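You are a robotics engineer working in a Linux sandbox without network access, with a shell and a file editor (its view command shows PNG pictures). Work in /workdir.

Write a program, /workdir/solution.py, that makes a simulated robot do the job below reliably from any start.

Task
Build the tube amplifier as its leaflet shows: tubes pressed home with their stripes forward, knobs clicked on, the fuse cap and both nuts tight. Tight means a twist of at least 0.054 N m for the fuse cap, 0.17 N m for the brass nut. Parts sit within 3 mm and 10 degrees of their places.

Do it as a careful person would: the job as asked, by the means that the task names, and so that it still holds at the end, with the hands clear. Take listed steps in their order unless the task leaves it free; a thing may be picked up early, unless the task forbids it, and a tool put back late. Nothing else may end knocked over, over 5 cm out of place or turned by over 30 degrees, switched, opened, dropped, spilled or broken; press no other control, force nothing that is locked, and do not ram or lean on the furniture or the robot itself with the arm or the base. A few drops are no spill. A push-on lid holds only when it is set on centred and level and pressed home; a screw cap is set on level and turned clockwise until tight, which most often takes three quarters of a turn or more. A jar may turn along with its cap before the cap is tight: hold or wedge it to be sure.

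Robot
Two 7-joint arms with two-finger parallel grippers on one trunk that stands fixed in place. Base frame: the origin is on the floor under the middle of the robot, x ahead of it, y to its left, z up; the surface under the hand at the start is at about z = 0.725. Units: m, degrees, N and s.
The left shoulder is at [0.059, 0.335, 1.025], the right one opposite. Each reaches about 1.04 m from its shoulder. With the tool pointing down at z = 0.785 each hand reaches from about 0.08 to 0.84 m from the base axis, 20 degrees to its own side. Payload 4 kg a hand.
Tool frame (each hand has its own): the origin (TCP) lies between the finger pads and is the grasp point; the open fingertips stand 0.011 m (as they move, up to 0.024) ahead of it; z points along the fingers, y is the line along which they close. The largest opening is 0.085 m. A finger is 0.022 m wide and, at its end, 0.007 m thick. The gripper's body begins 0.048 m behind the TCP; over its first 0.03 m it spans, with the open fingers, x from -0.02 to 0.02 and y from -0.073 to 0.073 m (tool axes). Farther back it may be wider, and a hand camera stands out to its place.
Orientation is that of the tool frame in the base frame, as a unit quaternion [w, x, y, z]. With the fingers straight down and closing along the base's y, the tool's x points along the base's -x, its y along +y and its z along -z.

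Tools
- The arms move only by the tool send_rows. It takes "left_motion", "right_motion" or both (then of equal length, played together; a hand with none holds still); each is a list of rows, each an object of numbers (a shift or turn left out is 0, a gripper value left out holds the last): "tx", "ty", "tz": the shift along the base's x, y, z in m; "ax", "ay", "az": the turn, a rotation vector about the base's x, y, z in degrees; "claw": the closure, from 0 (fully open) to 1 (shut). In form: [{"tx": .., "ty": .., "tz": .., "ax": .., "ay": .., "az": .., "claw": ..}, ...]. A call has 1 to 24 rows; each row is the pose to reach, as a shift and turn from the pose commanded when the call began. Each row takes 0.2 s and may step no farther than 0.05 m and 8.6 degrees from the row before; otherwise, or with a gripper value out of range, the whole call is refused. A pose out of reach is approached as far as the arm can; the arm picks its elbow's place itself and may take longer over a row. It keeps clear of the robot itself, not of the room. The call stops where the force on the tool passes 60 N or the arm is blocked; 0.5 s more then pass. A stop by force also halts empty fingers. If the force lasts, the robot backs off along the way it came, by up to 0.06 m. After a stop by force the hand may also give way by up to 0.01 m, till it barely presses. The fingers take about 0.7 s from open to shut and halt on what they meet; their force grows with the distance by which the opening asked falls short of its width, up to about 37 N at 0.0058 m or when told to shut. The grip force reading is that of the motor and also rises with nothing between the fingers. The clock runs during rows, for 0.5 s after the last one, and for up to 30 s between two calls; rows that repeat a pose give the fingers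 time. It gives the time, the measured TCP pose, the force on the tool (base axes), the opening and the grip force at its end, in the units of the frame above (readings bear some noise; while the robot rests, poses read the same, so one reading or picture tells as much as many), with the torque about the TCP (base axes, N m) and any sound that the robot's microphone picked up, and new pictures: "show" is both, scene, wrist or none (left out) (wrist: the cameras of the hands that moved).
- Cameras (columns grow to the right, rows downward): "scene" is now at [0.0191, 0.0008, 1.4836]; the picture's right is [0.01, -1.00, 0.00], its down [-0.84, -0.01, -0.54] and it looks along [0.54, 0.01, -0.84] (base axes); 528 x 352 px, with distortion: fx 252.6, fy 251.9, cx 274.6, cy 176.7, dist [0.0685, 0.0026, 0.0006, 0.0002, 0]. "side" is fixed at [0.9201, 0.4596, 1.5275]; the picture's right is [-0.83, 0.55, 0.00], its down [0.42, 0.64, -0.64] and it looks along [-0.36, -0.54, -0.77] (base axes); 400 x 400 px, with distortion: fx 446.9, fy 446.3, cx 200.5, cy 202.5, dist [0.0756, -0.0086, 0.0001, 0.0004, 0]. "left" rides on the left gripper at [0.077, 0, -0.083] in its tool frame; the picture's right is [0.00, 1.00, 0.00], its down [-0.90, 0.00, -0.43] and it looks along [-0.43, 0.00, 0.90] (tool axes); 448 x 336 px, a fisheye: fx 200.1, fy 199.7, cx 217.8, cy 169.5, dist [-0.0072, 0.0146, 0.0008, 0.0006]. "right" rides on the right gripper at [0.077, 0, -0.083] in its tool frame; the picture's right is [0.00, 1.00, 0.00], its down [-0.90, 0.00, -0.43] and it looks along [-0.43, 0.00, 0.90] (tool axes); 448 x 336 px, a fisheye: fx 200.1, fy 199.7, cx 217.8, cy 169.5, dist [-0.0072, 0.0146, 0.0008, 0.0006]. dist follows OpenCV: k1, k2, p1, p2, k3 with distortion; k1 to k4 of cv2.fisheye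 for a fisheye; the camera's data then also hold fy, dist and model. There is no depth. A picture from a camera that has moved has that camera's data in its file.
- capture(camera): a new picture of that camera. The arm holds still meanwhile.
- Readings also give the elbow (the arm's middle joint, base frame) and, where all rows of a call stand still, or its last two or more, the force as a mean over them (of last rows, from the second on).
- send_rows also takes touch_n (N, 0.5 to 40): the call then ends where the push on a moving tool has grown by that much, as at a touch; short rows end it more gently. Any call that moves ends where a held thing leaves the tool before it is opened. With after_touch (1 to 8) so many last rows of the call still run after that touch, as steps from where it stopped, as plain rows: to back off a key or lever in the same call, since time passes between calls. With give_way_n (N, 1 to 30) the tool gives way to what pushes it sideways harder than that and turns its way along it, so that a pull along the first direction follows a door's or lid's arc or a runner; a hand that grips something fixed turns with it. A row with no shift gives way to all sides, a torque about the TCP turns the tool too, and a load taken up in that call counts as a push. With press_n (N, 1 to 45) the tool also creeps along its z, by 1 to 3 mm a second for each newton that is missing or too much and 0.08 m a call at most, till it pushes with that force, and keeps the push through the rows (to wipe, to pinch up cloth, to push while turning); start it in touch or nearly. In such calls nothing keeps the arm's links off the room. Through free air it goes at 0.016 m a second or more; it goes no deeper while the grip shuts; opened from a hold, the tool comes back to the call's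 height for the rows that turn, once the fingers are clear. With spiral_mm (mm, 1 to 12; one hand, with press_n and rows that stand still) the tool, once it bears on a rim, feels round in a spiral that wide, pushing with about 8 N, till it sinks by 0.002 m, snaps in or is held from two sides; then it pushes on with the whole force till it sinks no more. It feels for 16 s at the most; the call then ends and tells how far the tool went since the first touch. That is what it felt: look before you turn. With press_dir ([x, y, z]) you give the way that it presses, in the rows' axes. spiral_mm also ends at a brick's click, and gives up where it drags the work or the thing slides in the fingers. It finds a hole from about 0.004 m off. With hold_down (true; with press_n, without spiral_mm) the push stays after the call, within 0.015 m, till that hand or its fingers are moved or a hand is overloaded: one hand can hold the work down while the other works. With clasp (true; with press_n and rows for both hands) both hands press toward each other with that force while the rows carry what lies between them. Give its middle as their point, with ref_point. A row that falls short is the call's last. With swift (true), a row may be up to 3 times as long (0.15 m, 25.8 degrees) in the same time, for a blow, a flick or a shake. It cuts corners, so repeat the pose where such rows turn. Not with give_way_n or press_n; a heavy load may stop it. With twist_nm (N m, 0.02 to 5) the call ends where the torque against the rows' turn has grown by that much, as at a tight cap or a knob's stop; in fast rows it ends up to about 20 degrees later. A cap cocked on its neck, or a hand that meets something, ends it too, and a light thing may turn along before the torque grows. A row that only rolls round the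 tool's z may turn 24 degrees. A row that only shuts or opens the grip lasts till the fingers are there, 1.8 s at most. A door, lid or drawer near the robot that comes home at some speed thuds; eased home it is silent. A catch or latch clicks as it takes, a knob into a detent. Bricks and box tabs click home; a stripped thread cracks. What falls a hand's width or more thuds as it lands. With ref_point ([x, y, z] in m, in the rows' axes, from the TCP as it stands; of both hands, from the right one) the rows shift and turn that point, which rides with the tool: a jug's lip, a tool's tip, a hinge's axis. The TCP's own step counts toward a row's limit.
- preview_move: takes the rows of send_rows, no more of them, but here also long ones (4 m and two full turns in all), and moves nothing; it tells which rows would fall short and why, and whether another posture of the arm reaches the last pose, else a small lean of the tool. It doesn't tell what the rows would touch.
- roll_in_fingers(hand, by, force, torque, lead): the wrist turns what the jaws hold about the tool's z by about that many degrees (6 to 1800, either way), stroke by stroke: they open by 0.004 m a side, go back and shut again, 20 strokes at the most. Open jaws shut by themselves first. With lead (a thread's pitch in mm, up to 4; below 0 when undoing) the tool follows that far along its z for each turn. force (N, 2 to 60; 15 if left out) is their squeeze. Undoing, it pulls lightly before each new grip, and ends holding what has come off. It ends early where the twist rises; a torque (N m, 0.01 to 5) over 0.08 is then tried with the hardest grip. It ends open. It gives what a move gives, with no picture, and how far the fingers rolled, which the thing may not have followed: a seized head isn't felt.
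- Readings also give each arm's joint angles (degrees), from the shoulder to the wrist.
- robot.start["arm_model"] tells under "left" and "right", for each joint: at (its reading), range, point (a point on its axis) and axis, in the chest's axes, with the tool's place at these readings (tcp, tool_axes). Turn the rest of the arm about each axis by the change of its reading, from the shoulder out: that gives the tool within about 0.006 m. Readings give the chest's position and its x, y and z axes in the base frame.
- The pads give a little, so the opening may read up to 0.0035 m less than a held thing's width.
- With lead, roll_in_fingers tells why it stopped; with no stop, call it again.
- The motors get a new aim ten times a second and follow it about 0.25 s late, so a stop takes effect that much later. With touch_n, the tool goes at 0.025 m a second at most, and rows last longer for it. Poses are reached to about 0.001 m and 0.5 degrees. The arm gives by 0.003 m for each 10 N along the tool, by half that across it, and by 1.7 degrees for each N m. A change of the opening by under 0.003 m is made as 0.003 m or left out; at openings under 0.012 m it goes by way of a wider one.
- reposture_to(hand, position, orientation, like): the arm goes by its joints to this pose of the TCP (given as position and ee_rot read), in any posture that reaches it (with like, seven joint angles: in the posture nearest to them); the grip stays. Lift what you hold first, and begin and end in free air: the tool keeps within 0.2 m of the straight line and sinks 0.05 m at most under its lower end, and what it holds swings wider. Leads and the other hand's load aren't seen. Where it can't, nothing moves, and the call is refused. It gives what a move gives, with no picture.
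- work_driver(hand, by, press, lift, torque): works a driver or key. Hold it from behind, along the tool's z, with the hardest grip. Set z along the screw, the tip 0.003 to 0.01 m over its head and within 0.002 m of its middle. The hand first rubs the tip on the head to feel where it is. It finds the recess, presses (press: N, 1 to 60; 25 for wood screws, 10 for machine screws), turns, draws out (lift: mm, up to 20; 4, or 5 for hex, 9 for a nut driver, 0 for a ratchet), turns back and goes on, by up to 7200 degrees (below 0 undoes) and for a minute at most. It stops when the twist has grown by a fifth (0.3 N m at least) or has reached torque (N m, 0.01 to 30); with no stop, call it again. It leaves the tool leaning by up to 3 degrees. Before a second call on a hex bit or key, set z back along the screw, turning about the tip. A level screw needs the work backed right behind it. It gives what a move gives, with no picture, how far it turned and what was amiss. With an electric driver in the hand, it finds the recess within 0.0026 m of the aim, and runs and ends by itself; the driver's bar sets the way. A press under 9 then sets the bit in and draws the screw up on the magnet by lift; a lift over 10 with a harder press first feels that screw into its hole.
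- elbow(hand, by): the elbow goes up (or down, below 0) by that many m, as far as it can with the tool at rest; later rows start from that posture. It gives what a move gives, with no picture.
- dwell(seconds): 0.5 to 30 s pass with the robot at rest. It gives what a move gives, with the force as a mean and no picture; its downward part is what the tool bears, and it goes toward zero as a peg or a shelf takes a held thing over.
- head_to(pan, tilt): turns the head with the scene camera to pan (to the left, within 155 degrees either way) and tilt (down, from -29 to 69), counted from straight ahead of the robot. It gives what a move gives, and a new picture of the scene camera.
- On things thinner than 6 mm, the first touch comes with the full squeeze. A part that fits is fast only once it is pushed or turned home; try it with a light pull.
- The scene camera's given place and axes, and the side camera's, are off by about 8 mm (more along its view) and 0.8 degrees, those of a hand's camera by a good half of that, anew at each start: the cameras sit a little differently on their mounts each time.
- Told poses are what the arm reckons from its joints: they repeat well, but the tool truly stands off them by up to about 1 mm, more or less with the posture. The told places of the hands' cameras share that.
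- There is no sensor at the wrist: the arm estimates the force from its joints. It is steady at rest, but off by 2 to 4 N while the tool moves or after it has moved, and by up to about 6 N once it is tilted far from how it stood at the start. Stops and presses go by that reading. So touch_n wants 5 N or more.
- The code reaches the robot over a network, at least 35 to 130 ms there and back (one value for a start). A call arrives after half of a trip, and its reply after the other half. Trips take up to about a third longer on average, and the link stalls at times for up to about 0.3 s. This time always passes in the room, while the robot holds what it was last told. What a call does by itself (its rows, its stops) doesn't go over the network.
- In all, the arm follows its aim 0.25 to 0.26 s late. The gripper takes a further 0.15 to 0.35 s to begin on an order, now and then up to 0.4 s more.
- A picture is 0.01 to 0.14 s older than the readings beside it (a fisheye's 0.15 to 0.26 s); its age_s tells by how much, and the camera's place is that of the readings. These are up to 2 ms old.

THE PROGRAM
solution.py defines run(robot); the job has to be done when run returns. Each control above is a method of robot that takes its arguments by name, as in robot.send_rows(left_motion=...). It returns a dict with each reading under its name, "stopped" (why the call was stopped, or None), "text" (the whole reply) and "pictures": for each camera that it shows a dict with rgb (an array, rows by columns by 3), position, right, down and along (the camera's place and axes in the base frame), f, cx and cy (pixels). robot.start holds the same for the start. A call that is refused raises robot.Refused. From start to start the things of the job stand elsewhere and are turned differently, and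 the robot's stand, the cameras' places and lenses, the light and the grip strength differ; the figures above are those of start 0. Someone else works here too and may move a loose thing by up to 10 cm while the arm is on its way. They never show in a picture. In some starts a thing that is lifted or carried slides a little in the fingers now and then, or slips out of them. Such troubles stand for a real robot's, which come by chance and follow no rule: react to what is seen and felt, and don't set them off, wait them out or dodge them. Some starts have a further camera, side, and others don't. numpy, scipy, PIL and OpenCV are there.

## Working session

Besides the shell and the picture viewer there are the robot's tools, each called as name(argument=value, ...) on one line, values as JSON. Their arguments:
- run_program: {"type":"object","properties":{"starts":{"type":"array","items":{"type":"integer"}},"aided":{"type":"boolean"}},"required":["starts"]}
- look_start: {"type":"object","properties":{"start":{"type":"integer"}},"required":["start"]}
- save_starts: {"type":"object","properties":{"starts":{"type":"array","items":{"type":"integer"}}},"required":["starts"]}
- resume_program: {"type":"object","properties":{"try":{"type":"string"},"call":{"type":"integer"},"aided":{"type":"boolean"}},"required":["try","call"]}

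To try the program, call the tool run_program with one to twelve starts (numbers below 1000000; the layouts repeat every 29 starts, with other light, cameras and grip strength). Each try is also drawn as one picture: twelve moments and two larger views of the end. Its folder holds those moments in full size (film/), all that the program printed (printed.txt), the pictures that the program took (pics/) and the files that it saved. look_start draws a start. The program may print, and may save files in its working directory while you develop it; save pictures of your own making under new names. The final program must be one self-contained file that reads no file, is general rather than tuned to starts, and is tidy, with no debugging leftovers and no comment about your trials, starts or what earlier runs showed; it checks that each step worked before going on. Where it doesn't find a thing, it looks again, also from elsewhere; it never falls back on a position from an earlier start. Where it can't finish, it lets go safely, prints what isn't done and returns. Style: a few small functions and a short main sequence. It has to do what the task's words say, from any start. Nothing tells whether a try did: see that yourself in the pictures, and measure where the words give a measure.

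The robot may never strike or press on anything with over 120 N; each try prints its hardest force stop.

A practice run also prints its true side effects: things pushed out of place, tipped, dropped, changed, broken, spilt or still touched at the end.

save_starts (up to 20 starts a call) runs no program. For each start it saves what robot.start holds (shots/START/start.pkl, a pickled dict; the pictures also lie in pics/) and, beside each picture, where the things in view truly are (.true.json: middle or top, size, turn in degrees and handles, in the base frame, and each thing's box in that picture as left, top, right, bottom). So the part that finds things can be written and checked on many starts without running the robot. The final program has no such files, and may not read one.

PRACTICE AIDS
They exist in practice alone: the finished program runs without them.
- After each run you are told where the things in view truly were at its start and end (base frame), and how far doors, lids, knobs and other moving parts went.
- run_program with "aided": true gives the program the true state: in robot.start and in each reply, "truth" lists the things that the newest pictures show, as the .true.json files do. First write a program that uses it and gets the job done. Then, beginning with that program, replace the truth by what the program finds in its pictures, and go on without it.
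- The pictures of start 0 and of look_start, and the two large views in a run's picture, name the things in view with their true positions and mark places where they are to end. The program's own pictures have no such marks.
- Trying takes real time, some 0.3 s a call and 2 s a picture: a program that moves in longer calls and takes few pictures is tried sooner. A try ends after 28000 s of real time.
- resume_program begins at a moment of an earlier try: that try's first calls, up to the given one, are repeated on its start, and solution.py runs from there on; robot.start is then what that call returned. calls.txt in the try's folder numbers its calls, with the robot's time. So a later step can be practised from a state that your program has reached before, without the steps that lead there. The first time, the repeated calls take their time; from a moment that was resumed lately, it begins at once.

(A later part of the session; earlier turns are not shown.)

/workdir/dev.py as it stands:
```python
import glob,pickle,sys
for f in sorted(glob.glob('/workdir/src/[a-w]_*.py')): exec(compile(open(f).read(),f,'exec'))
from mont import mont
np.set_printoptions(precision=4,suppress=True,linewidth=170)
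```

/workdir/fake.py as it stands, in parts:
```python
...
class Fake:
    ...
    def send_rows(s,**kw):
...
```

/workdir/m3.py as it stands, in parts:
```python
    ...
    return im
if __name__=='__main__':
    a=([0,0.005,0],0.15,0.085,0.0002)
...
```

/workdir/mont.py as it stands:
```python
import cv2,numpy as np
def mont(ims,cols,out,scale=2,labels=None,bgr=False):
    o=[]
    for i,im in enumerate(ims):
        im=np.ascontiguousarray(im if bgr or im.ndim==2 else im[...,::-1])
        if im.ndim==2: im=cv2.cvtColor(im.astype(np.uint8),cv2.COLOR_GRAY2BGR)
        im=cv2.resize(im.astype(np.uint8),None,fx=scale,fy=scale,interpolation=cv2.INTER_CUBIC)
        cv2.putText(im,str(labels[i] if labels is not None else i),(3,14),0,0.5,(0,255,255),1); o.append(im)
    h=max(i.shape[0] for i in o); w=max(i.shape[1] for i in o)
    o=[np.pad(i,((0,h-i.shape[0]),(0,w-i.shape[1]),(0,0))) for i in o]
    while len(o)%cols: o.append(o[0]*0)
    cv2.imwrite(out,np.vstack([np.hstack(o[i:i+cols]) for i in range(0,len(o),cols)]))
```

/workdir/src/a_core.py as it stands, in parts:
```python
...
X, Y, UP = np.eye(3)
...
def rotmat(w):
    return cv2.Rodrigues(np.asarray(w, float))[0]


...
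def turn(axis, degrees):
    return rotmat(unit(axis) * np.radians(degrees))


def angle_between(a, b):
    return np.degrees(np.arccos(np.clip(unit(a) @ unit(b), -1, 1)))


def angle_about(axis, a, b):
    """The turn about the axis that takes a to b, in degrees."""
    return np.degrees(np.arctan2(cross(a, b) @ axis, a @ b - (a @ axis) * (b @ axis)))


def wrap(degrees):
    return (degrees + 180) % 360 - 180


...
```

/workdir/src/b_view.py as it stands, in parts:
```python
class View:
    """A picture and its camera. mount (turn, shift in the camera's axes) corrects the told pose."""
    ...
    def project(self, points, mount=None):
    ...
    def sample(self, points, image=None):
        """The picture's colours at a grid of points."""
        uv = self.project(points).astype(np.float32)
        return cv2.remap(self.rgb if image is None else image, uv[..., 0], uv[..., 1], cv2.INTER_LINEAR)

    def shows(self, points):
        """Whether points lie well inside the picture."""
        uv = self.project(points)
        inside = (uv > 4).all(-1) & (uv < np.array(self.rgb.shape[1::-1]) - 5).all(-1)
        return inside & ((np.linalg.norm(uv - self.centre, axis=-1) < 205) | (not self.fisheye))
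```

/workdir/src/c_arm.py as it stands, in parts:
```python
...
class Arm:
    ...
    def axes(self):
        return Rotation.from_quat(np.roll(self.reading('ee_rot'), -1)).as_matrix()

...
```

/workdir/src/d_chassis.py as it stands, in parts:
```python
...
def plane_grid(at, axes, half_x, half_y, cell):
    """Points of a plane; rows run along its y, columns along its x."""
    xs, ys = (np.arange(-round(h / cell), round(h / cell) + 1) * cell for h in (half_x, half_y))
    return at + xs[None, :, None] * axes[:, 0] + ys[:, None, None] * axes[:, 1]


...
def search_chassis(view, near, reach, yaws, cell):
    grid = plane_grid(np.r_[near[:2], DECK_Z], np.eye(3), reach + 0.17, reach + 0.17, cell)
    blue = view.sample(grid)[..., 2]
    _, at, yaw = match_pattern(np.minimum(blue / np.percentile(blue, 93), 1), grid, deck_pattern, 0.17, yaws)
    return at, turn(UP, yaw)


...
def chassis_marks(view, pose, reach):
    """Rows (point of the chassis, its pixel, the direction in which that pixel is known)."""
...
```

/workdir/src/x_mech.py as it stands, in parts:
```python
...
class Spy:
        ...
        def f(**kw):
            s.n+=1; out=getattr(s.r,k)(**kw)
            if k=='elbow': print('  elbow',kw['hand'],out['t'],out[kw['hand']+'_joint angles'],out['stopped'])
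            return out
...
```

```bash
cd /workdir
cat > solution.py <<'E'
import numpy as np
np.set_printoptions(precision=3,suppress=True,linewidth=170)
NAME='fuse cap'
def run(robot):
    def go(tag,rows,**kw):
        r=robot.send_rows(right_motion=rows,**kw)
        print(tag,'z%.4f'%r['right_position'][2],'Fz',r['right_contact_force'][2],'Tz',r['right_torque'][2],r['right_width'],r['stopped'] or '',r.get('heard',''),[(t['centre'][2],t['yaw']) for t in r.get('truth') or [] if t['name']==NAME and abs(t['centre'][1])<0.13])
        return r
    go('look',[{'tz':0.002}],show='wrist')
    for k in range(7):
        for i in range(6): go('  turn',[{'az':-10},{'az':-20}])
        go('open',[{'claw':0.66}]); go('back',[{'az':20*i} for i in range(1,7)]+[{'az':130}]); go('pre',[{'az':-10}]); go('shut',[{'claw':1}])
E
```

```text
(no output)
```

resume_program(try="013_start0", call=44, aided=true)

```text
start 0: the program ran to its end; ended at 160 s after 71 calls; force stops 0; side effects: amp fuse cap is still touched; picture: runs/014_start0/film.png
truly, at the start (base frame, m): amplifier chassis middle [0.614, -0.002, 0.778], turned -90.0 degrees; transformer cover middle [0.55, 0.204, 0.755], turned 84.0 degrees; fuse middle [0.762, -0.243, 0.751], turned -90.0 degrees; guard plate middle [0.754, -0.003, 0.749], turned -90.0 degrees; spacer middle [0.565, -0.244, 0.752], turned 119.0 degrees; spacer middle [0.52, -0.214, 0.752], turned -91.0 degrees; large tube middle [0.766, 0.24, 0.787], turned -90.0 degrees; large tube middle [0.765, 0.176, 0.787], turned -90.0 degrees; small tube middle [0.623, 0.24, 0.752], turned 172.0 degrees; small tube middle [0.62, 0.178, 0.752], turned 177.0 degrees; brass nut middle [0.721, -0.22, 0.741], turned -43.0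 degrees; brass nut middle [0.804, -0.261, 0.737], turned 131.0 degrees; amplifier knob middle [0.595, -0.186, 0.743], turned -125.0 degrees; amplifier knob middle [0.508, -0.089, 0.739], turned 14.0 degrees; amplifier knob middle [0.71, -0.264, 0.743], turned -21.0 degrees; fuse cap middle [0.613, -0.254, 0.745], turned 76.0 degrees
truly, at the end (base frame, m): amplifier chassis middle [0.614, -0.002, 0.778], turned -90.0 degrees; transformer cover middle [0.665, 0.028, 0.791], turned 89.0 degrees; fuse middle [0.663, -0.078, 0.787], turned -91.0 degrees; guard plate middle [0.754, -0.003, 0.749], turned -90.0 degrees; spacer middle [0.565, -0.245, 0.752], turned 119.0 degrees; spacer middle [0.52, -0.214, 0.752], turned -91.0 degrees; large tube middle [0.766, 0.24, 0.787], turned -90.0 degrees; large tube middle [0.765, 0.176, 0.787], turned -90.0 degrees; small tube middle [0.623, 0.239, 0.752], turned -128.0 degrees; small tube middle [0.62, 0.176, 0.752], turned -121.0 degrees; brass nut middle [0.721, -0.22, 0.741], turned -43.0 degrees; brass nut middle [0.804, -0.262, 0.737], turned 130.0 degrees; amplifier knob middle [0.595, -0.186, 0.743], turned -125.0 degrees; amplifier knob middle [0.508, -0.089, 0.738], turned 13.0 degrees; amplifier knob middle [0.71, -0.264, 0.743], turned -21.0 degrees; fuse cap middle [0.663, -0.078, 0.797], turned 156.0 degrees
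)]
  turn z0.8174 Fz 1.4 Tz 0.03 0.0199   [(0.798, 157.0)]
open z0.8178 Fz 1.6 Tz -0.06 0.0289   [(0.798, 157.0)]
back z0.8182 Fz 1.1 Tz 0.0 0.0289   [(0.798, 157.0)]
pre z0.8175 Fz 0.0 Tz -0.03 0.0289   [(0.798, 157.0)]
shut z0.8178 Fz 0.5 Tz -0.03 0.0195   [(0.798, 157.0)]
  turn z0.8177 Fz -0.4 Tz -0.15 0.0195   [(0.798, 137.0)]
  turn z0.8177 Fz 1.3 Tz -0.19 0.0195   [(0.798, 117.0)]
  turn z0.8176 Fz 1.1 Tz -0.06 0.0195   [(0.798, 97.0)]
  turn z0.8176 Fz 1.1 Tz -0.15 0.0195   [(0.798, 78.0)]
  turn z0.8175 Fz 0.5 Tz -0.04 0.0195   [(0.798, 59.0)]
  turn z0.8174 Fz 0.4 Tz -0.11 0.0195   [(0.798, 39.0)]
open z0.8177 Fz 0.8 Tz 0.01 0.0285   [(0.798, 39.0)]
back z0.8175 Fz 0.2 Tz -0.13 0.0285   [(0.798, 39.0)]
pre z0.8171 Fz -0.9 Tz -0.08 0.0285   [(0.798, 39.0)]
shut z0.8180 Fz 0.6 Tz -0.07 0.0195   [(0.798, 39.0)]
  turn z0.8179 Fz 1.3 Tz -0.22 0.0195   [(0.798, 19.0)]
  turn z0.8178 Fz 1.4 Tz 0.04 0.0195   [(0.798, -1.0)]
  turn z0.8177 Fz 0.2 Tz -0.07 0.0195   [(0.798, -22.0)]
  turn z0.8175 Fz 1.2 Tz -0.11 0.0195   [(0.798, -42.0)]
  turn z0.8174 Fz 1.1 Tz -0.08 0.0195   [(0.798, -62.0)]
  turn z0.8174 Fz 0.2 Tz -0.07 0.0195   [(0.797, -83.0)]
open z0.8181 Fz -0.3 Tz -0.06 0.0293   [(0.797, -83.0)]
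back z0.8177 Fz 0.0 Tz -0.08 0.0293   [(0.797, -83.0)]
pre z0.8181 Fz 1.1 Tz -0.11 0.0293   [(0.797, -83.0)]
shut z0.8180 Fz 1.4 Tz -0.1 0.0199   [(0.797, -83.0)]
  turn z0.8179 Fz 0.8 Tz 0.0 0.0199   [(0.797, -103.0)]
  turn z0.8178 Fz 0.6 Tz -0.1 0.0199   [(0.797, -123.0)]
  turn z0.8177 Fz 2.3 Tz 0.04 0.0199   [(0.797, -143.0)]
  turn z0.8177 Fz 0.9 Tz -0.03 0.0199   [(0.797, -163.0)]
  turn z0.8177 Fz 0.4 Tz -0.08 0.0199   [(0.797, 177.0)]
  turn z0.8174 Fz 2.1 Tz 0.04 0.0199   [(0.797, 157.0)]
open z0.8179 Fz 0.3 Tz -0.14 0.0289   [(0.797, 157.0)]
back z0.8176 Fz 0.2 Tz -0.13 0.0289   [(0.797, 157.0)]
pre z0.8186 Fz 0.8 Tz -0.18 0.0289   [(0.797, 157.0)]
shut z0.8181 Fz 0.8 Tz -0.23 0.0195   [(0.797, 157.0)]
  turn z0.8181 Fz 0.2 Tz 0.25 0.0195   [(0.797, 156.0)]
  turn z0.8181 Fz 0.7 Tz 0.18 0.0199   [(0.797, 156.0)]
  turn z0.8181 Fz 1.4 Tz 0.19 0.0195   [(0.797, 156.0)]
  turn z0.8178 Fz 0.6 Tz 0.3 0.0199   [(0.797, 156.0)]
  turn z0.8178 Fz 1.2 Tz 0.1 0.0195   [(0.797, 156.0)]
  turn z0.8178 Fz 1.3 Tz 0.24 0.0195   [(0.797, 155.0)]
open z0.8181 Fz 0.3 Tz -0.02 0.0289   [(0.797, 156.0)]
back z0.8182 Fz 0.8 Tz -0.14 0.0289   [(0.797, 156.0)]
pre z0.8176 Fz 0.9 Tz -0.1 0.0289   [(0.797, 156.0)]
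shut z0.8176 Fz 1.2 Tz -0.17 0.0195   [(0.797, 156.0)]
```

```bash
cd /workdir && cat $(ls -d runs/*_start0 | tail -1)/printed.txt | cut -c1-130 | head -45
```

```text
look z0.8194 Fz 2.8 Tz 0.04 0.0195   [(0.8, 157.0)]
  turn z0.8193 Fz 2.3 Tz -0.06 0.0195   [(0.8, 137.0)]
  turn z0.8192 Fz 4.7 Tz -0.1 0.0195   [(0.8, 117.0)]
  turn z0.8190 Fz 4.7 Tz -0.04 0.0195   [(0.8, 98.0)]
  turn z0.8189 Fz 4.7 Tz -0.14 0.0195   [(0.8, 78.0)]
  turn z0.8188 Fz 2.7 Tz -0.05 0.0195   [(0.8, 58.0)]
  turn z0.8188 Fz 3.9 Tz -0.15 0.0195   [(0.799, 39.0)]
open z0.8187 Fz 2.2 Tz -0.15 0.0289   [(0.799, 39.0)]
back z0.8173 Fz -0.4 Tz -0.09 0.0289   [(0.799, 39.0)]
pre z0.8174 Fz 0.0 Tz -0.02 0.0289   [(0.799, 39.0)]
shut z0.8176 Fz 0.6 Tz 0.0 0.0195   [(0.799, 39.0)]
  turn z0.8176 Fz 0.6 Tz -0.1 0.0195   [(0.799, 18.0)]
  turn z0.8176 Fz 0.9 Tz 0.0 0.0195   [(0.799, -2.0)]
  turn z0.8174 Fz 1.8 Tz -0.05 0.0195   [(0.799, -22.0)]
  turn z0.8175 Fz 0.4 Tz -0.01 0.0195   [(0.799, -42.0)]
  turn z0.8174 Fz 0.1 Tz 0.0 0.0195   [(0.799, -63.0)]
  turn z0.8171 Fz -0.3 Tz 0.01 0.0195   [(0.799, -83.0)]
open z0.8183 Fz 0.3 Tz -0.05 0.0293   [(0.799, -83.0)]
back z0.8179 Fz 1.3 Tz 0.01 0.0293   [(0.799, -83.0)]
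pre z0.8178 Fz 0.9 Tz -0.17 0.0293   [(0.799, -83.0)]
shut z0.8178 Fz 1.0 Tz -0.15 0.0199   [(0.799, -83.0)]
  turn z0.8178 Fz 0.8 Tz 0.02 0.0199   [(0.799, -103.0)]
  turn z0.8177 Fz 0.5 Tz -0.11 0.0199   [(0.799, -123.0)]
  turn z0.8176 Fz 0.3 Tz -0.1 0.0199   [(0.799, -143.0)]
  turn z0.8175 Fz 1.6 Tz -0.05 0.0199   [(0.799, -163.0)]
  turn z0.8174 Fz 1.0 Tz -0.08 0.0199   [(0.799, 177.0)]
  turn z0.8174 Fz 1.4 Tz 0.03 0.0199   [(0.798, 157.0)]
open z0.8178 Fz 1.6 Tz -0.06 0.0289   [(0.798, 157.0)]
back z0.8182 Fz 1.1 Tz 0.0 0.0289   [(0.798, 157.0)]
pre z0.8175 Fz 0.0 Tz -0.03 0.0289   [(0.798, 157.0)]
shut z0.8178 Fz 0.5 Tz -0.03 0.0195   [(0.798, 157.0)]
  turn z0.8177 Fz -0.4 Tz -0.15 0.0195   [(0.798, 137.0)]
  turn z0.8177 Fz 1.3 Tz -0.19 0.0195   [(0.798, 117.0)]
  turn z0.8176 Fz 1.1 Tz -0.06 0.0195   [(0.798, 97.0)]
  turn z0.8176 Fz 1.1 Tz -0.15 0.0195   [(0.798, 78.0)]
  turn z0.8175 Fz 0.5 Tz -0.04 0.0195   [(0.798, 59.0)]
  turn z0.8174 Fz 0.4 Tz -0.11 0.0195   [(0.798, 39.0)]
open z0.8177 Fz 0.8 Tz 0.01 0.0285   [(0.798, 39.0)]
back z0.8175 Fz 0.2 Tz -0.13 0.0285   [(0.798, 39.0)]
pre z0.8171 Fz -0.9 Tz -0.08 0.0285   [(0.798, 39.0)]
shut z0.8180 Fz 0.6 Tz -0.07 0.0195   [(0.798, 39.0)]
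  turn z0.8179 Fz 1.3 Tz -0.22 0.0195   [(0.798, 19.0)]
  turn z0.8178 Fz 1.4 Tz 0.04 0.0195   [(0.798, -1.0)]
  turn z0.8177 Fz 0.2 Tz -0.07 0.0195   [(0.798, -22.0)]
  turn z0.8175 Fz 1.2 Tz -0.11 0.0195   [(0.798, -42.0)]
```

```bash
cd /workdir && cat > solution.py <<'E'
import numpy as np
np.set_printoptions(precision=3,suppress=True,linewidth=170)
NAME='brass nut'
def run(robot):
    def go(tag,rows,say=True,**kw):
        r=robot.send_rows(right_motion=rows,**kw)
        if say: print(tag,'z%.4f'%r['right_position'][2],'Fz',r['right_contact_force'][2],'Tz',r['right_torque'][2],r['right_width'],(r['stopped'] or '')[:40],r.get('heard',''),[(t['centre'][2],t['yaw']) for t in r.get('truth') or [] if (t['name']==NAME and abs(t['centre'][1])<0.13) or 'chassis' in t['name']])
        return r
    go('look',[{'tz':0.002}],show='wrist')
    for k in range(36):
        r=go('turn%d'%k,[{'az':-15*i,'tz':-0.000055*i} for i in range(1,7)],twist_nm=0.25)
        if r['stopped']:
            for i in range(8): go('   more',[{'az':-3}])
            go('relax',[{'az':8}]); go('open',[{'claw':0.62}],show='wrist'); break
        go('open',[{'claw':0.62}],0); go('back',[{'az':22.5*i} for i in range(1,5)],0); go('shut',[{'claw':1}],0)
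E
```

```text
(no output)
```

resume_program(try="013_start0", call=96, aided=true)

```text
start 0: the program ran to its end; ended at 173 s after 16 calls; force stops 0; side effects: none; picture: runs/015_start0/film.png
truly, at the start (base frame, m): amplifier chassis middle [0.614, -0.002, 0.778], turned -90.0 degrees; transformer cover middle [0.55, 0.204, 0.755], turned 84.0 degrees; fuse middle [0.762, -0.243, 0.751], turned -90.0 degrees; guard plate middle [0.754, -0.003, 0.749], turned -90.0 degrees; spacer middle [0.565, -0.244, 0.752], turned 119.0 degrees; spacer middle [0.52, -0.214, 0.752], turned -91.0 degrees; large tube middle [0.766, 0.24, 0.787], turned -90.0 degrees; large tube middle [0.765, 0.176, 0.787], turned -90.0 degrees; small tube middle [0.623, 0.24, 0.752], turned 172.0 degrees; small tube middle [0.62, 0.178, 0.752], turned 177.0 degrees; brass nut middle [0.721, -0.22, 0.741], turned -43.0 degrees; brass nut middle [0.804, -0.261, 0.737], turned 131.0 degrees; amplifier knob middle [0.595, -0.186, 0.743], turned -125.0 degrees; amplifier knob middle [0.508, -0.089, 0.739], turned 14.0 degrees; amplifier knob middle [0.71, -0.264, 0.743], turned -21.0 degrees; fuse cap middle [0.613, -0.254, 0.745], turned 76.0 degrees
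truly, at the end (base frame, m): amplifier chassis middle [0.614, -0.002, 0.778], turned -90.0 degrees; transformer cover middle [0.665, 0.028, 0.791], turned 89.0 degrees; guard plate middle [0.754, -0.003, 0.749], turned -90.0 degrees; spacer middle [0.608, -0.12, 0.788], turned -150.0 degrees; spacer middle [0.52, -0.214, 0.752], turned -91.0 degrees; large tube middle [0.609, 0.02, 0.821], turned -90.0 degrees; large tube middle [0.765, 0.176, 0.787], turned -90.0 degrees; small tube middle [0.623, 0.239, 0.752], turned -128.0 degrees; small tube middle [0.62, 0.176, 0.752], turned -121.0 degrees; brass nut middle [0.725, -0.22, 0.741], turned -58.0 degrees; brass nut middle [0.804, -0.261, 0.737], turned 130.0 degrees; amplifier knob middle [0.595, -0.186, 0.743], turned -125.0 degrees; amplifier knob middle [0.508, -0.089, 0.738], turned 14.0 degrees; amplifier knob middle [0.71, -0.264, 0.743], turned -21.0 degrees; fuse cap middle [0.663, -0.077, 0.799], turned 29.0 degrees; badge tin middle [0.858, -0.25, 0.737], turned -90.0 degrees
look z0.7708 Fz 3.7 Tz 0.0 0.0   [(0.778, -90.0)]
turn0 z0.7708 Fz 2.9 Tz -0.02 0.0   [(0.778, -90.0)]
turn1 z0.7709 Fz 0.0 Tz -0.11 0.0 stopped in row 3 (right hand): the held   [(0.778, -90.0)]
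   more z0.7709 Fz 1.5 Tz -0.08 0.0   [(0.778, -90.0)]
   more z0.7710 Fz 1.1 Tz -0.01 0.0   [(0.778, -90.0)]
   more z0.7708 Fz 1.6 Tz -0.08 0.0   [(0.778, -90.0)]
   more z0.7710 Fz 0.3 Tz -0.09 0.0   [(0.778, -90.0)]
   more z0.7709 Fz 0.0 Tz 0.02 0.0   [(0.778, -90.0)]
   more z0.7710 Fz -0.5 Tz -0.08 0.0   [(0.778, -90.0)]
   more z0.7710 Fz 0.3 Tz -0.04 0.0   [(0.778, -90.0)]
   more z0.7710 Fz 1.6 Tz -0.09 0.0   [(0.778, -90.0)]
relax z0.7709 Fz -0.1 Tz -0.25 0.0   [(0.778, -90.0)]
open z0.7708 Fz -0.3 Tz -0.22 0.032   [(0.778, -90.0)]
```

```bash
cd /workdir && cat $(ls -d runs/*_start0 | tail -1)/printed.txt | cut -c1-130 | head -12
```

```text
look z0.7708 Fz 3.7 Tz 0.0 0.0   [(0.778, -90.0)]
turn0 z0.7708 Fz 2.9 Tz -0.02 0.0   [(0.778, -90.0)]
turn1 z0.7709 Fz 0.0 Tz -0.11 0.0 stopped in row 3 (right hand): the held   [(0.778, -90.0)]
   more z0.7709 Fz 1.5 Tz -0.08 0.0   [(0.778, -90.0)]
   more z0.7710 Fz 1.1 Tz -0.01 0.0   [(0.778, -90.0)]
   more z0.7708 Fz 1.6 Tz -0.08 0.0   [(0.778, -90.0)]
   more z0.7710 Fz 0.3 Tz -0.09 0.0   [(0.778, -90.0)]
   more z0.7709 Fz 0.0 Tz 0.02 0.0   [(0.778, -90.0)]
   more z0.7710 Fz -0.5 Tz -0.08 0.0   [(0.778, -90.0)]
   more z0.7710 Fz 0.3 Tz -0.04 0.0   [(0.778, -90.0)]
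   more z0.7710 Fz 1.6 Tz -0.09 0.0   [(0.778, -90.0)]
relax z0.7709 Fz -0.1 Tz -0.25 0.0   [(0.778, -90.0)]
```

```bash
cd /workdir && sed -n '84,98p' runs/013_start0/calls.txt | tr '\n' ';'; echo; sed -n '84,100p' runs/015_start0/calls.txt | tr '\n' ';'; wc -l runs/013_start0/calls.txt; ls runs/015_start0/pics | tail -4
```

```text
84 140.1 s send_rows;85 140.2 s capture;86 141.4 s send_rows;87 145.2 s send_rows;88 146.8 s send_rows;89 148.2 s send_rows;90 149.4 s send_rows;91 149.5 s capture;92 152.9 s send_rows;93 154.3 s send_rows;94 154.4 s capture;95 156.1 s send_rows;96 158.3 s send_rows;97 162.1 s send_rows;98 163.7 s send_rows;
84 140.1 s send_rows;85 140.2 s capture;86 141.4 s send_rows;87 145.2 s send_rows;88 146.8 s send_rows;89 148.2 s send_rows;90 149.4 s send_rows;91 149.5 s capture;92 150.2 s send_rows;93 151.6 s send_rows;94 151.7 s capture;95 153.6 s send_rows;96 155.8 s send_rows;97 156.6 s send_rows;98 158.4 s send_rows;99 159.8 s send_rows;100 161.7 s send_rows;163 runs/013_start0/calls.txt
123_right.json
123_right.png
140_right.json
140_right.png
```

View /workdir/runs/015_start0/film.png

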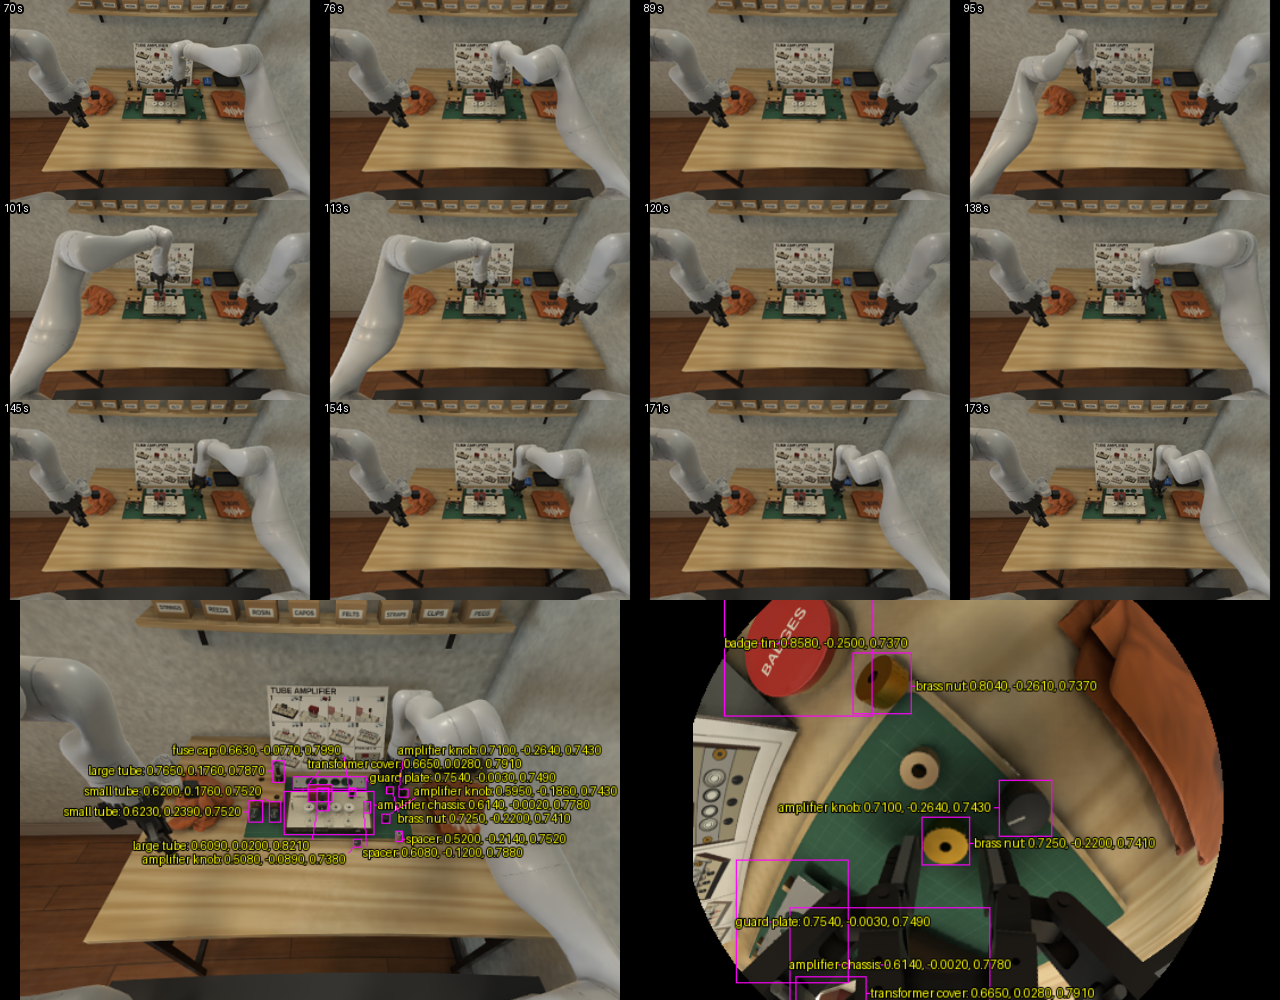

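```bash
cd /workdir && sed -i "s/    go('look',\[{'tz':0.002}\],show='wrist')/    go('look',[{}],show='wrist'); go('press',[{}]*8,press_n=5); go('ease',[{'tz':0.002}])/" solution.py
```

```text
(no output)
```

resume_program(try="013_start0", call=95, aided=true)

```text
start 0: the program ran to its end; ended at 312 s after 106 calls; force stops 0; side effects: none; picture: runs/016_start0/film.png
truly, at the start (base frame, m): amplifier chassis middle [0.614, -0.002, 0.778], turned -90.0 degrees; transformer cover middle [0.55, 0.204, 0.755], turned 84.0 degrees; fuse middle [0.762, -0.243, 0.751], turned -90.0 degrees; guard plate middle [0.754, -0.003, 0.749], turned -90.0 degrees; spacer middle [0.565, -0.244, 0.752], turned 119.0 degrees; spacer middle [0.52, -0.214, 0.752], turned -91.0 degrees; large tube middle [0.766, 0.24, 0.787], turned -90.0 degrees; large tube middle [0.765, 0.176, 0.787], turned -90.0 degrees; small tube middle [0.623, 0.24, 0.752], turned 172.0 degrees; small tube middle [0.62, 0.178, 0.752], turned 177.0 degrees; brass nut middle [0.721, -0.22, 0.741], turned -43.0 degrees; brass nut middle [0.804, -0.261, 0.737], turned 131.0 degrees; amplifier knob middle [0.595, -0.186, 0.743], turned -125.0 degrees; amplifier knob middle [0.508, -0.089, 0.739], turned 14.0 degrees; amplifier knob middle [0.71, -0.264, 0.743], turned -21.0 degrees; fuse cap middle [0.613, -0.254, 0.745], turned 76.0 degrees
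truly, at the end (base frame, m): amplifier chassis middle [0.614, -0.002, 0.778], turned -90.0 degrees; transformer cover middle [0.665, 0.028, 0.791], turned 89.0 degrees; guard plate middle [0.754, -0.003, 0.749], turned -90.0 degrees; spacer middle [0.608, -0.119, 0.788], turned -150.0 degrees; spacer middle [0.52, -0.214, 0.752], turned -91.0 degrees; large tube middle [0.609, 0.02, 0.821], turned -91.0 degrees; large tube middle [0.765, 0.176, 0.787], turned -90.0 degrees; small tube middle [0.623, 0.239, 0.752], turned -128.0 degrees; small tube middle [0.62, 0.176, 0.752], turned -121.0 degrees; brass nut middle [0.608, -0.119, 0.816], turned 45.0 degrees; brass nut middle [0.804, -0.261, 0.737], turned 129.0 degrees; amplifier knob middle [0.596, -0.186, 0.743], turned -125.0 degrees; amplifier knob middle [0.508, -0.089, 0.738], turned 13.0 degrees; amplifier knob middle [0.71, -0.264, 0.743], turned -21.0 degrees; fuse cap middle [0.663, -0.077, 0.799], turned 29.0 degrees; green work mat middle [0.659, -0.002, 0.738], turned -90.0 degrees
]
turn0 z0.8435 Fz 1.7 Tz -0.08 0.0218   [(0.778, -90.0), (0.822, -46.0)]
turn1 z0.8430 Fz 0.0 Tz -0.12 0.0218   [(0.778, -90.0), (0.821, -136.0)]
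turn2 z0.8428 Fz 0.7 Tz -0.05 0.0218   [(0.778, -90.0), (0.821, 134.0)]
turn3 z0.8430 Fz 0.5 Tz -0.06 0.0218   [(0.778, -90.0), (0.821, 44.0)]
turn4 z0.8424 Fz -0.2 Tz -0.08 0.0218   [(0.778, -90.0), (0.821, -46.0)]
turn5 z0.8419 Fz 2.5 Tz -0.16 0.0218   [(0.778, -90.0), (0.82, -136.0)]
turn6 z0.8413 Fz 0.3 Tz -0.05 0.0218   [(0.778, -90.0), (0.82, 134.0)]
turn7 z0.8416 Fz -0.1 Tz -0.03 0.0218   [(0.778, -90.0), (0.82, 44.0)]
turn8 z0.8415 Fz -0.5 Tz -0.06 0.0218   [(0.778, -90.0), (0.82, -46.0)]
turn9 z0.8410 Fz 1.0 Tz -0.06 0.0218   [(0.778, -90.0), (0.819, -136.0)]
turn10 z0.8406 Fz 1.3 Tz -0.07 0.0218   [(0.778, -90.0), (0.819, 134.0)]
turn11 z0.8401 Fz 0.8 Tz -0.02 0.0218   [(0.778, -90.0), (0.819, 44.0)]
turn12 z0.8395 Fz 0.2 Tz -0.02 0.0218   [(0.778, -90.0), (0.819, -46.0)]
turn13 z0.8392 Fz 1.2 Tz -0.12 0.0218   [(0.778, -90.0), (0.818, -136.0)]
turn14 z0.8399 Fz 4.0 Tz -0.03 0.0218   [(0.778, -90.0), (0.818, 134.0)]
turn15 z0.8394 Fz -0.7 Tz -0.11 0.0218   [(0.778, -90.0), (0.818, 44.0)]
turn16 z0.8384 Fz 0.0 Tz -0.11 0.0218   [(0.778, -90.0), (0.818, -46.0)]
turn17 z0.8387 Fz 1.6 Tz -0.02 0.0218   [(0.778, -90.0), (0.817, -136.0)]
turn18 z0.8381 Fz 0.5 Tz -0.07 0.0218   [(0.778, -90.0), (0.817, 134.0)]
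turn19 z0.8380 Fz 1.7 Tz -0.07 0.0218   [(0.778, -90.0), (0.817, 44.0)]
turn20 z0.8376 Fz 2.3 Tz -0.09 0.0218   [(0.778, -90.0), (0.817, -46.0)]
turn21 z0.8368 Fz 1.0 Tz -0.06 0.0218   [(0.778, -90.0), (0.816, -136.0)]
turn22 z0.8375 Fz 2.3 Tz -0.02 0.0222   [(0.778, -90.0), (0.816, 134.0)]
turn23 z0.8367 Fz 1.0 Tz -0.35 0.0218 stopped in row 6 (right hand): the torqu  [(0.778, -90.0), (0.816, 52.0)]
   more z0.8367 Fz 0.7 Tz 0.24 0.0218   [(0.778, -90.0), (0.816, 50.0)]
   more z0.8367 Fz 0.4 Tz 0.15 0.0218   [(0.778, -90.0), (0.816, 47.0)]
   more z0.8367 Fz -0.5 Tz 0.18 0.0218   [(0.778, -90.0), (0.816, 45.0)]
   more z0.8367 Fz -0.4 Tz 0.39 0.0222   [(0.778, -90.0), (0.816, 45.0)]
   more z0.8367 Fz -0.4 Tz 0.43 0.0226   [(0.778, -90.0), (0.816, 45.0)]
   more z0.8367 Fz 1.6 Tz 0.33 0.023   [(0.778, -90.0), (0.816, 45.0)]
   more z0.8366 Fz 0.9 Tz 0.34 0.0238   [(0.778, -90.0), (0.816, 45.0)]
   more z0.8366 Fz 1.7 Tz 0.38 0.0238   [(0.778, -90.0), (0.816, 45.0)]
relax z0.8366 Fz 0.3 Tz -0.1 0.023   [(0.778, -90.0), (0.816, 45.0)]
open z0.8366 Fz 0.4 Tz -0.07 0.032   [(0.778, -90.0), (0.816, 45.0)]
```

```bash
cd /workdir && cat $(ls -d runs/*_start0 | tail -1)/printed.txt | cut -c1-130 | head -8
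```

```text
look z0.8437 Fz 1.0 Tz 0.03 0.0218   [(0.778, -90.0), (0.822, 45.0)]
press z0.8437 Fz 4.8 Tz 0.02 0.0218   [(0.778, -90.0), (0.822, 45.0)]
ease z0.8437 Fz 1.2 Tz 0.03 0.0218   [(0.778, -90.0), (0.822, 45.0)]
turn0 z0.8435 Fz 1.7 Tz -0.08 0.0218   [(0.778, -90.0), (0.822, -46.0)]
turn1 z0.8430 Fz 0.0 Tz -0.12 0.0218   [(0.778, -90.0), (0.821, -136.0)]
turn2 z0.8428 Fz 0.7 Tz -0.05 0.0218   [(0.778, -90.0), (0.821, 134.0)]
turn3 z0.8430 Fz 0.5 Tz -0.06 0.0218   [(0.778, -90.0), (0.821, 44.0)]
turn4 z0.8424 Fz -0.2 Tz -0.08 0.0218   [(0.778, -90.0), (0.821, -46.0)]
```

```bash
cd /workdir
cat > cal.py <<'E'
exec(open('dev.py').read())
import time,os
RUNS={int(f.split('start')[1].split('/')[0]):f for f in sorted(glob.glob('runs/00[89]_start*/shots.pkl'))}
def load(s): return pickle.load(open(RUNS[s],'rb'))
def ba(sg,pose,mounts,sp=0.0004,sr=0.0012,zprior=None):
    n=len(sg); names=list(mounts)
    def posed(x): return pose[0]+x[3:6], rotmat(x[:3])@pose[1]
    def one(x,i):
        v,m,h=sg[i]; at,axes=posed(x); k=6+6*names.index(h)
        return np.sum((v.project(at+m[:,:3]@axes.T,x[k:k+6]+x[18+6*i:24+6*i])-m[:,3:5])*m[:,5:],1)
    scale=np.r_[[0.05,0.05,0.1,0.03,0.03,0.01],np.tile([0.01]*3+[0.004]*3,2),np.tile([sr]*3+[sp]*3,n)]
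    x=np.r_[np.zeros(6),mounts['left'],mounts['right'],np.zeros(6*n)]
    for tol in (5,2,1,0.5,0.4,0.4):
        H=np.diag((0.3/scale)**2); gr=-H@x
        for i in range(n):
            k=6+6*names.index(sg[i][2]); idx=np.r_[0:6,k:k+6,18+6*i:24+6*i]; r=one(x,i)
            J=np.zeros((len(r),18))
            for c in range(12):
                y=x.copy(); y[idx[c]]+=1e-6; J[:,c]=(one(y,i)-r)/1e-6
            J[:,12:]=J[:,6:12]; w=1/(1+(r/tol)**2)
            H[np.ix_(idx,idx)]+=(J.T*w)@J; gr[idx]-=(J.T*w)@r
        x=x+np.linalg.solve(H,gr)
    for j,h in enumerate(names): mounts[h][:]=x[6+6*j:12+6*j]
    return posed(x),x[18:].reshape(-1,6),[one(x,i) for i in range(n)],np.sqrt(np.diag(np.linalg.inv(H)))[:18]*0.3
def calib(s):
    d=load(s); mounts=dict(left=np.zeros(6),right=np.zeros(6))
    T=[t for t in d['truth'] if t['name']=='amplifier chassis'][0]; R=turn(UP,T['yaw']); pose=(np.r_[T['centre'][:2],0.771]-R@[0,0.0055,0],R)
    V=[(View(x['pic'],mounts[x['hand']]),x['hand']) for x in d['shots'] if x['tag']=='calib']
    sg=[(v,chassis_marks(v,search_chassis(v,pose[0],0.03,T['yaw']+np.arange(-4,5,2),0.002),0.005),h) for v,h in V]
    for it in range(3):
        pose,off,res,sd=ba(sg,pose,mounts)
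        if it<2: sg=[(v,chassis_marks(v,pose,0.0025),h) for v,h in V]
    return dict(pose=pose,mounts=mounts,off=off,res=res,sd=sd,marks=[m for _,m,_ in sg],T=T)
if __name__=='__main__':
    out={}
    for s in RUNS:
        t=time.time(); c=out[s]=calib(s); p,R=c['pose']; T=c['T']; r=np.concatenate(c['res'])
        print(s,'d',((p+R@[0,0.0055,0.007]-T['centre'])*1000).round(1),'yaw %.1f'%wrap(angle_about(UP,X,R[:,0])-T['yaw']),'tilt %.1f'%angle_between(R[:,2],UP),T['tilt'],'ok %d/%d rms %.2f'%((abs(r)<1).sum(),len(r),r[abs(r)<1].std()),'off',np.degrees(c['off'][:,:3].std()).round(2),(c['off'][:,3:].std()*1000).round(2),*[np.r_[np.degrees(m[:3]),m[3:]*1000].round(1) for m in c['mounts'].values()],round(time.time()-t))
    print(np.degrees(c['sd'][[0,1,2,6,7,8]]),c['sd'][[3,4,5,9,10,11]]*1000)
    pickle.dump(out,open('cal.pkl','wb'))
E
python cal.py
```

```text
1 d [-0.1 -0.3  1. ] yaw 0.1 tilt 0.1 0 ok 555/555 rms 0.25 off 0.05 0.45 [-0.7  0.1  0.1  6.1  0.8 -1.4] [-0.2 -0.  -0.1  6.6  1.8 -1.3] 5
2 d [-0.9  0.1 -0.9] yaw 0.3 tilt 1.6 2 ok 502/504 rms 0.27 off 0.06 0.41 [-0.4 -0.3  0.  -3.3  1.  -1.8] [ 0.  -0.3 -0.1  4.3  1.6 -1.8] 5
0 d [-1.1 -0.3  0.6] yaw -0.4 tilt 0.1 0 ok 557/557 rms 0.26 off 0.05 0.46 [-0.4  0.7  0.1  0.3  2.  -6.4] [-0.2 -0.  -0.2  1.9 -1.8 -0.1] 4
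10 d [ 0.5 -0.4  1.2] yaw 0.0 tilt 0.1 0 ok 545/546 rms 0.23 off 0.05 0.38 [ 0.1 -0.2  0.2 -4.   1.7 -4.3] [-0.3  0.1 -0.6  3.   0.   3.9] 4
13 d [ 0.8 -0.7  1.3] yaw -0.2 tilt 0.1 0 ok 550/551 rms 0.27 off 0.07 0.46 [-0.1  0.2  0.2 -3.  -7.3 -3.7] [ 0.1  0.6  0.1 -0.1  1.5  2.2] 4
16 d [-0.3 -0.3  0.2] yaw -0.0 tilt 0.2 0 ok 561/562 rms 0.26 off 0.06 0.45 [-0.3  0.3 -0.2  1.7  0.   1. ] [ 0.1 -0.1 -0.2  0.9 -0.4  2.5] 5
19 d [ 0.9 -0.   0.4] yaw -0.2 tilt 2.9 3 ok 539/539 rms 0.26 off 0.04 0.4 [ 0.1 -0.2 -0.1  0.1  0.9 -2.7] [-0.  -0.1 -0.   1.7 -1.5 -6.7] 4
20 d [-1.4  0.4  3.1] yaw 0.3 tilt 2.8 3 ok 530/536 rms 0.27 off 0.06 0.36 [-0.4  0.2  0.1  1.2 -4.7  0.6] [ 0.1 -0.2 -0.7  1.3 -0.3 -3.8] 3
21 d [-0.1  0.   0.3] yaw -0.2 tilt 1.5 2 ok 516/518 rms 0.24 off 0.03 0.25 [-0.2  0.2 -0.3  1.2  8.6  0.2] [-0.3  0.5  0.2 -2.4 -0.8 -1. ] 3
23 d [ 0.3 -0.5  0.1] yaw 0.1 tilt 1.6 2 ok 362/374 rms 0.29 off 0.03 0.25 [ 1.4  0.3  0.2  1.6  8.  -8.8] [ 0.  -0.1 -0.  -3.2  7.9 -4.7] 4
4 d [-0.   0.8  0.6] yaw -0.5 tilt 0.1 0 ok 540/543 rms 0.29 off 0.03 0.24 [-0.1 -0.3  0.3  1.   3.5 -4.8] [-0.2  0.   0.4  3.4 -1.   2. ] 4
5 d [-0.4 -0.4  1.7] yaw 0.0 tilt 0.1 0 ok 556/556 rms 0.26 off 0.04 0.37 [  0.2  -0.1  -0.   -0.4   0.9 -12.5] [ 0.3  0.2 -0.5 -2.6  1.6 -0.7] 4
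7 d [ 0.7 -0.1 -0.5] yaw 0.2 tilt 2.7 3 ok 544/549 rms 0.28 off 0.03 0.26 [-0.5  0.1 -0.5 -4.3 -2.1  0.2] [-0.2 -0.3  0.6  4.7 -0.7 -2.9] 6
8 d [-0.1  0.7 -0.2] yaw -0.5 tilt 1.4 1 ok 528/534 rms 0.28 off 0.05 0.38 [-0.2  0.2  0.2 -1.8  2.5 -4.4] [-0.2  0.1 -0.3  2.   4.4  1.5] 5
[0.0777 0.0504 0.2136 0.0837 0.0863 0.2135] [0.1725 0.1588 0.6803 0.369  0.3712 0.6878]
```

```bash
cd /workdir && cat > m9.py <<'E'
exec(open('cal.py').read().split("if __name__")[0])
C=pickle.load(open('cal.pkl','rb')); acc={}; Z=(0,0.014,0.022,0.034,0.051); M={z:[] for z in Z}
for s,c in C.items():
    d=load(s); V=[View(x['pic'],c['mounts'][x['hand']]+o) for x,o in zip([x for x in d['shots'] if x['tag']=='calib'],c['off'])]
    at,R=c['pose']
    for v,m,r in zip(V,c['marks'],c['res']):
        P=at+m[:,:3]@R.T; J=np.stack([np.sum((v.project(P+1e-4*R[:,k])-v.project(P))*m[:,5:],1)/1e-4 for k in range(3)],1)
        for row,j,e in zip(m,J,r):
            if abs(e)<1.5: acc.setdefault(tuple(row[:3].round(4)),[]).append(np.r_[j,-e])
        for z in Z:
            g=plane_grid(at+R@[0,0.005,z],R,0.145,0.09,0.0002); im=v.sample(g); ok=v.shows(g)&(v.project(g)[...,1]<175)
            if not M[z]: M[z]=[0,0]
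            w=ok[...,None]*1.0; M[z][0]=M[z][0]+w*im/np.percentile(im[ok],80,axis=0); M[z][1]=M[z][1]+w
for k,a in acc.items():
    a=np.array(a); x=np.linalg.solve(a[:,:3].T@a[:,:3]+np.eye(3)*1e4,a[:,:3].T@a[:,3]); print((np.array(k)*1000).round(1),(x*1000).round(2),len(a),end=' | ')
pickle.dump({z:M[z][0]/(M[z][1]+1e-6) for z in Z},open('mosaic.pkl','wb'))
def grid(im):
    im=np.clip(im*200,0,255).astype(np.uint8)[::-1].copy()
    for x in range(-140,141,10):
        for y in range(-80,91,10): cv2.circle(im,(725+x*5,475-y*5),1,(0,0,255) if x%50 or y%50 else (255,0,0),-1)
    return im
for z in Z: cv2.imwrite('v/z%d.png'%(z*1000),grid(M[z][0]/(M[z][1]+1e-6))[...,::-1])
E
python m9.py
```

```text
[-64.5   0.   14. ] [-0.11  0.06  0.23] 271 | [-22.2   0.   14. ] [-0.01  0.08  0.2 ] 274 | [22.2  0.  14. ] [0.03 0.07 0.21] 276 | [64.5  0.  14. ] [0.12 0.08 0.3 ] 268 | [-61. -47.   0.] [ 0.43 -0.32  0.14] 270 | [  0. -47.   0.] [ 0.02 -0.31  0.15] 262 | [ 61. -47.   0.] [-0.41 -0.26  0.29] 251 | [-64.5 -21.6   0. ] [-0.2  -0.41  0.34] 254 | [-22.2 -21.6   0. ] [-0.14 -0.43  0.35] 245 | [ 22.2 -21.6   0. ] [-0.09 -0.33  0.03] 240 | [ 64.5 -21.6   0. ] [-0.08 -0.32  0.27] 232 | [-130.  -60.    0.] [-0.15  0.03 -0.13] 121 | [-130.   -43.3    0. ] [-0.22  0.29 -0.24] 127 | [-130.   -26.7    0. ] [-0.18 -0.09 -0.23] 121 | [-130.  -10.    0.] [-0.28 -0.03 -0.47] 120 | [-130.    51.7    0. ] [-0.24  0.3  -0.5 ] 125 | [-130.   70.    0.] [-0.23  0.35 -0.51] 127 | [130. -60.   0.] [ 0.23  0.08 -0.24] 131 | [130.  -43.3   0. ] [ 0.2   0.18 -0.27] 130 | [130.  -26.7   0. ] [ 0.21 -0.89 -0.26] 126 | [130. -10.   0.] [ 0.29 -0.14 -0.33] 124 | [130.  15.   0.] [ 0.08  0.23 -0.14] 126 | [130.   33.3   0. ] [ 0.08 -1.01 -0.07] 120 | [130.   51.7   0. ] [ 0.28 -0.99 -0.52] 118 | [130.  70.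   0.] [ 0.18 -0.63 -0.33] 120 | [-120.   -70.4    0. ] [-1.07  0.38 -0.93] 119 | [-100.   -70.4    0. ] [-0.86  0.4  -0.86] 122 | [-80.  -70.4   0. ] [-0.71  0.43 -0.76] 125 | [-42.  -70.4   0. ] [-0.24  0.36 -0.9 ] 133 | [-22.  -70.4   0. ] [-0.16  0.31 -1.01] 135 | [ 22.  -70.4   0. ] [ 0.24  0.36 -0.91] 135 | [ 42.  -70.4   0. ] [ 0.22  0.4  -0.73] 135 | [ 80.  -70.4   0. ] [ 0.41  0.4  -0.75] 123 | [100.  -70.4   0. ] [ 0.77  0.34 -0.9 ] 123 | [120.  -70.4   0. ] [ 0.62  0.4  -0.72] 126 | [-120.   80.    0.] [-0.89  0.12 -0.58] 124 | [-105.   80.    0.] [-0.68  0.24 -0.75] 130 | [-90.  80.   0.] [-0.47  0.22 -0.72] 123 | [20. 80.  0.] [-0.11  0.11 -0.51] 137 | [36.7 80.   0. ] [ 0.04  0.11 -0.49] 138 | [53.3 80.   0. ] [ 0.14  0.05 -0.37] 136 | [70. 80.  0.] [ 0.18  0.03 -0.33] 132 | [86.7 80.   0. ] [ 0.68 -0.01 -0.03] 133 | [103.3  80.    0. ] [ 0.53  0.18 -0.61] 135 | [120.  80.   0.] [ 0.9   0.11 -0.44] 130 | [-130.   15.    0.] [-0.04  0.26 -0.14] 121 | [-130.    33.3    0. ] [-0.15  0.09 -0.33] 121 | 
```

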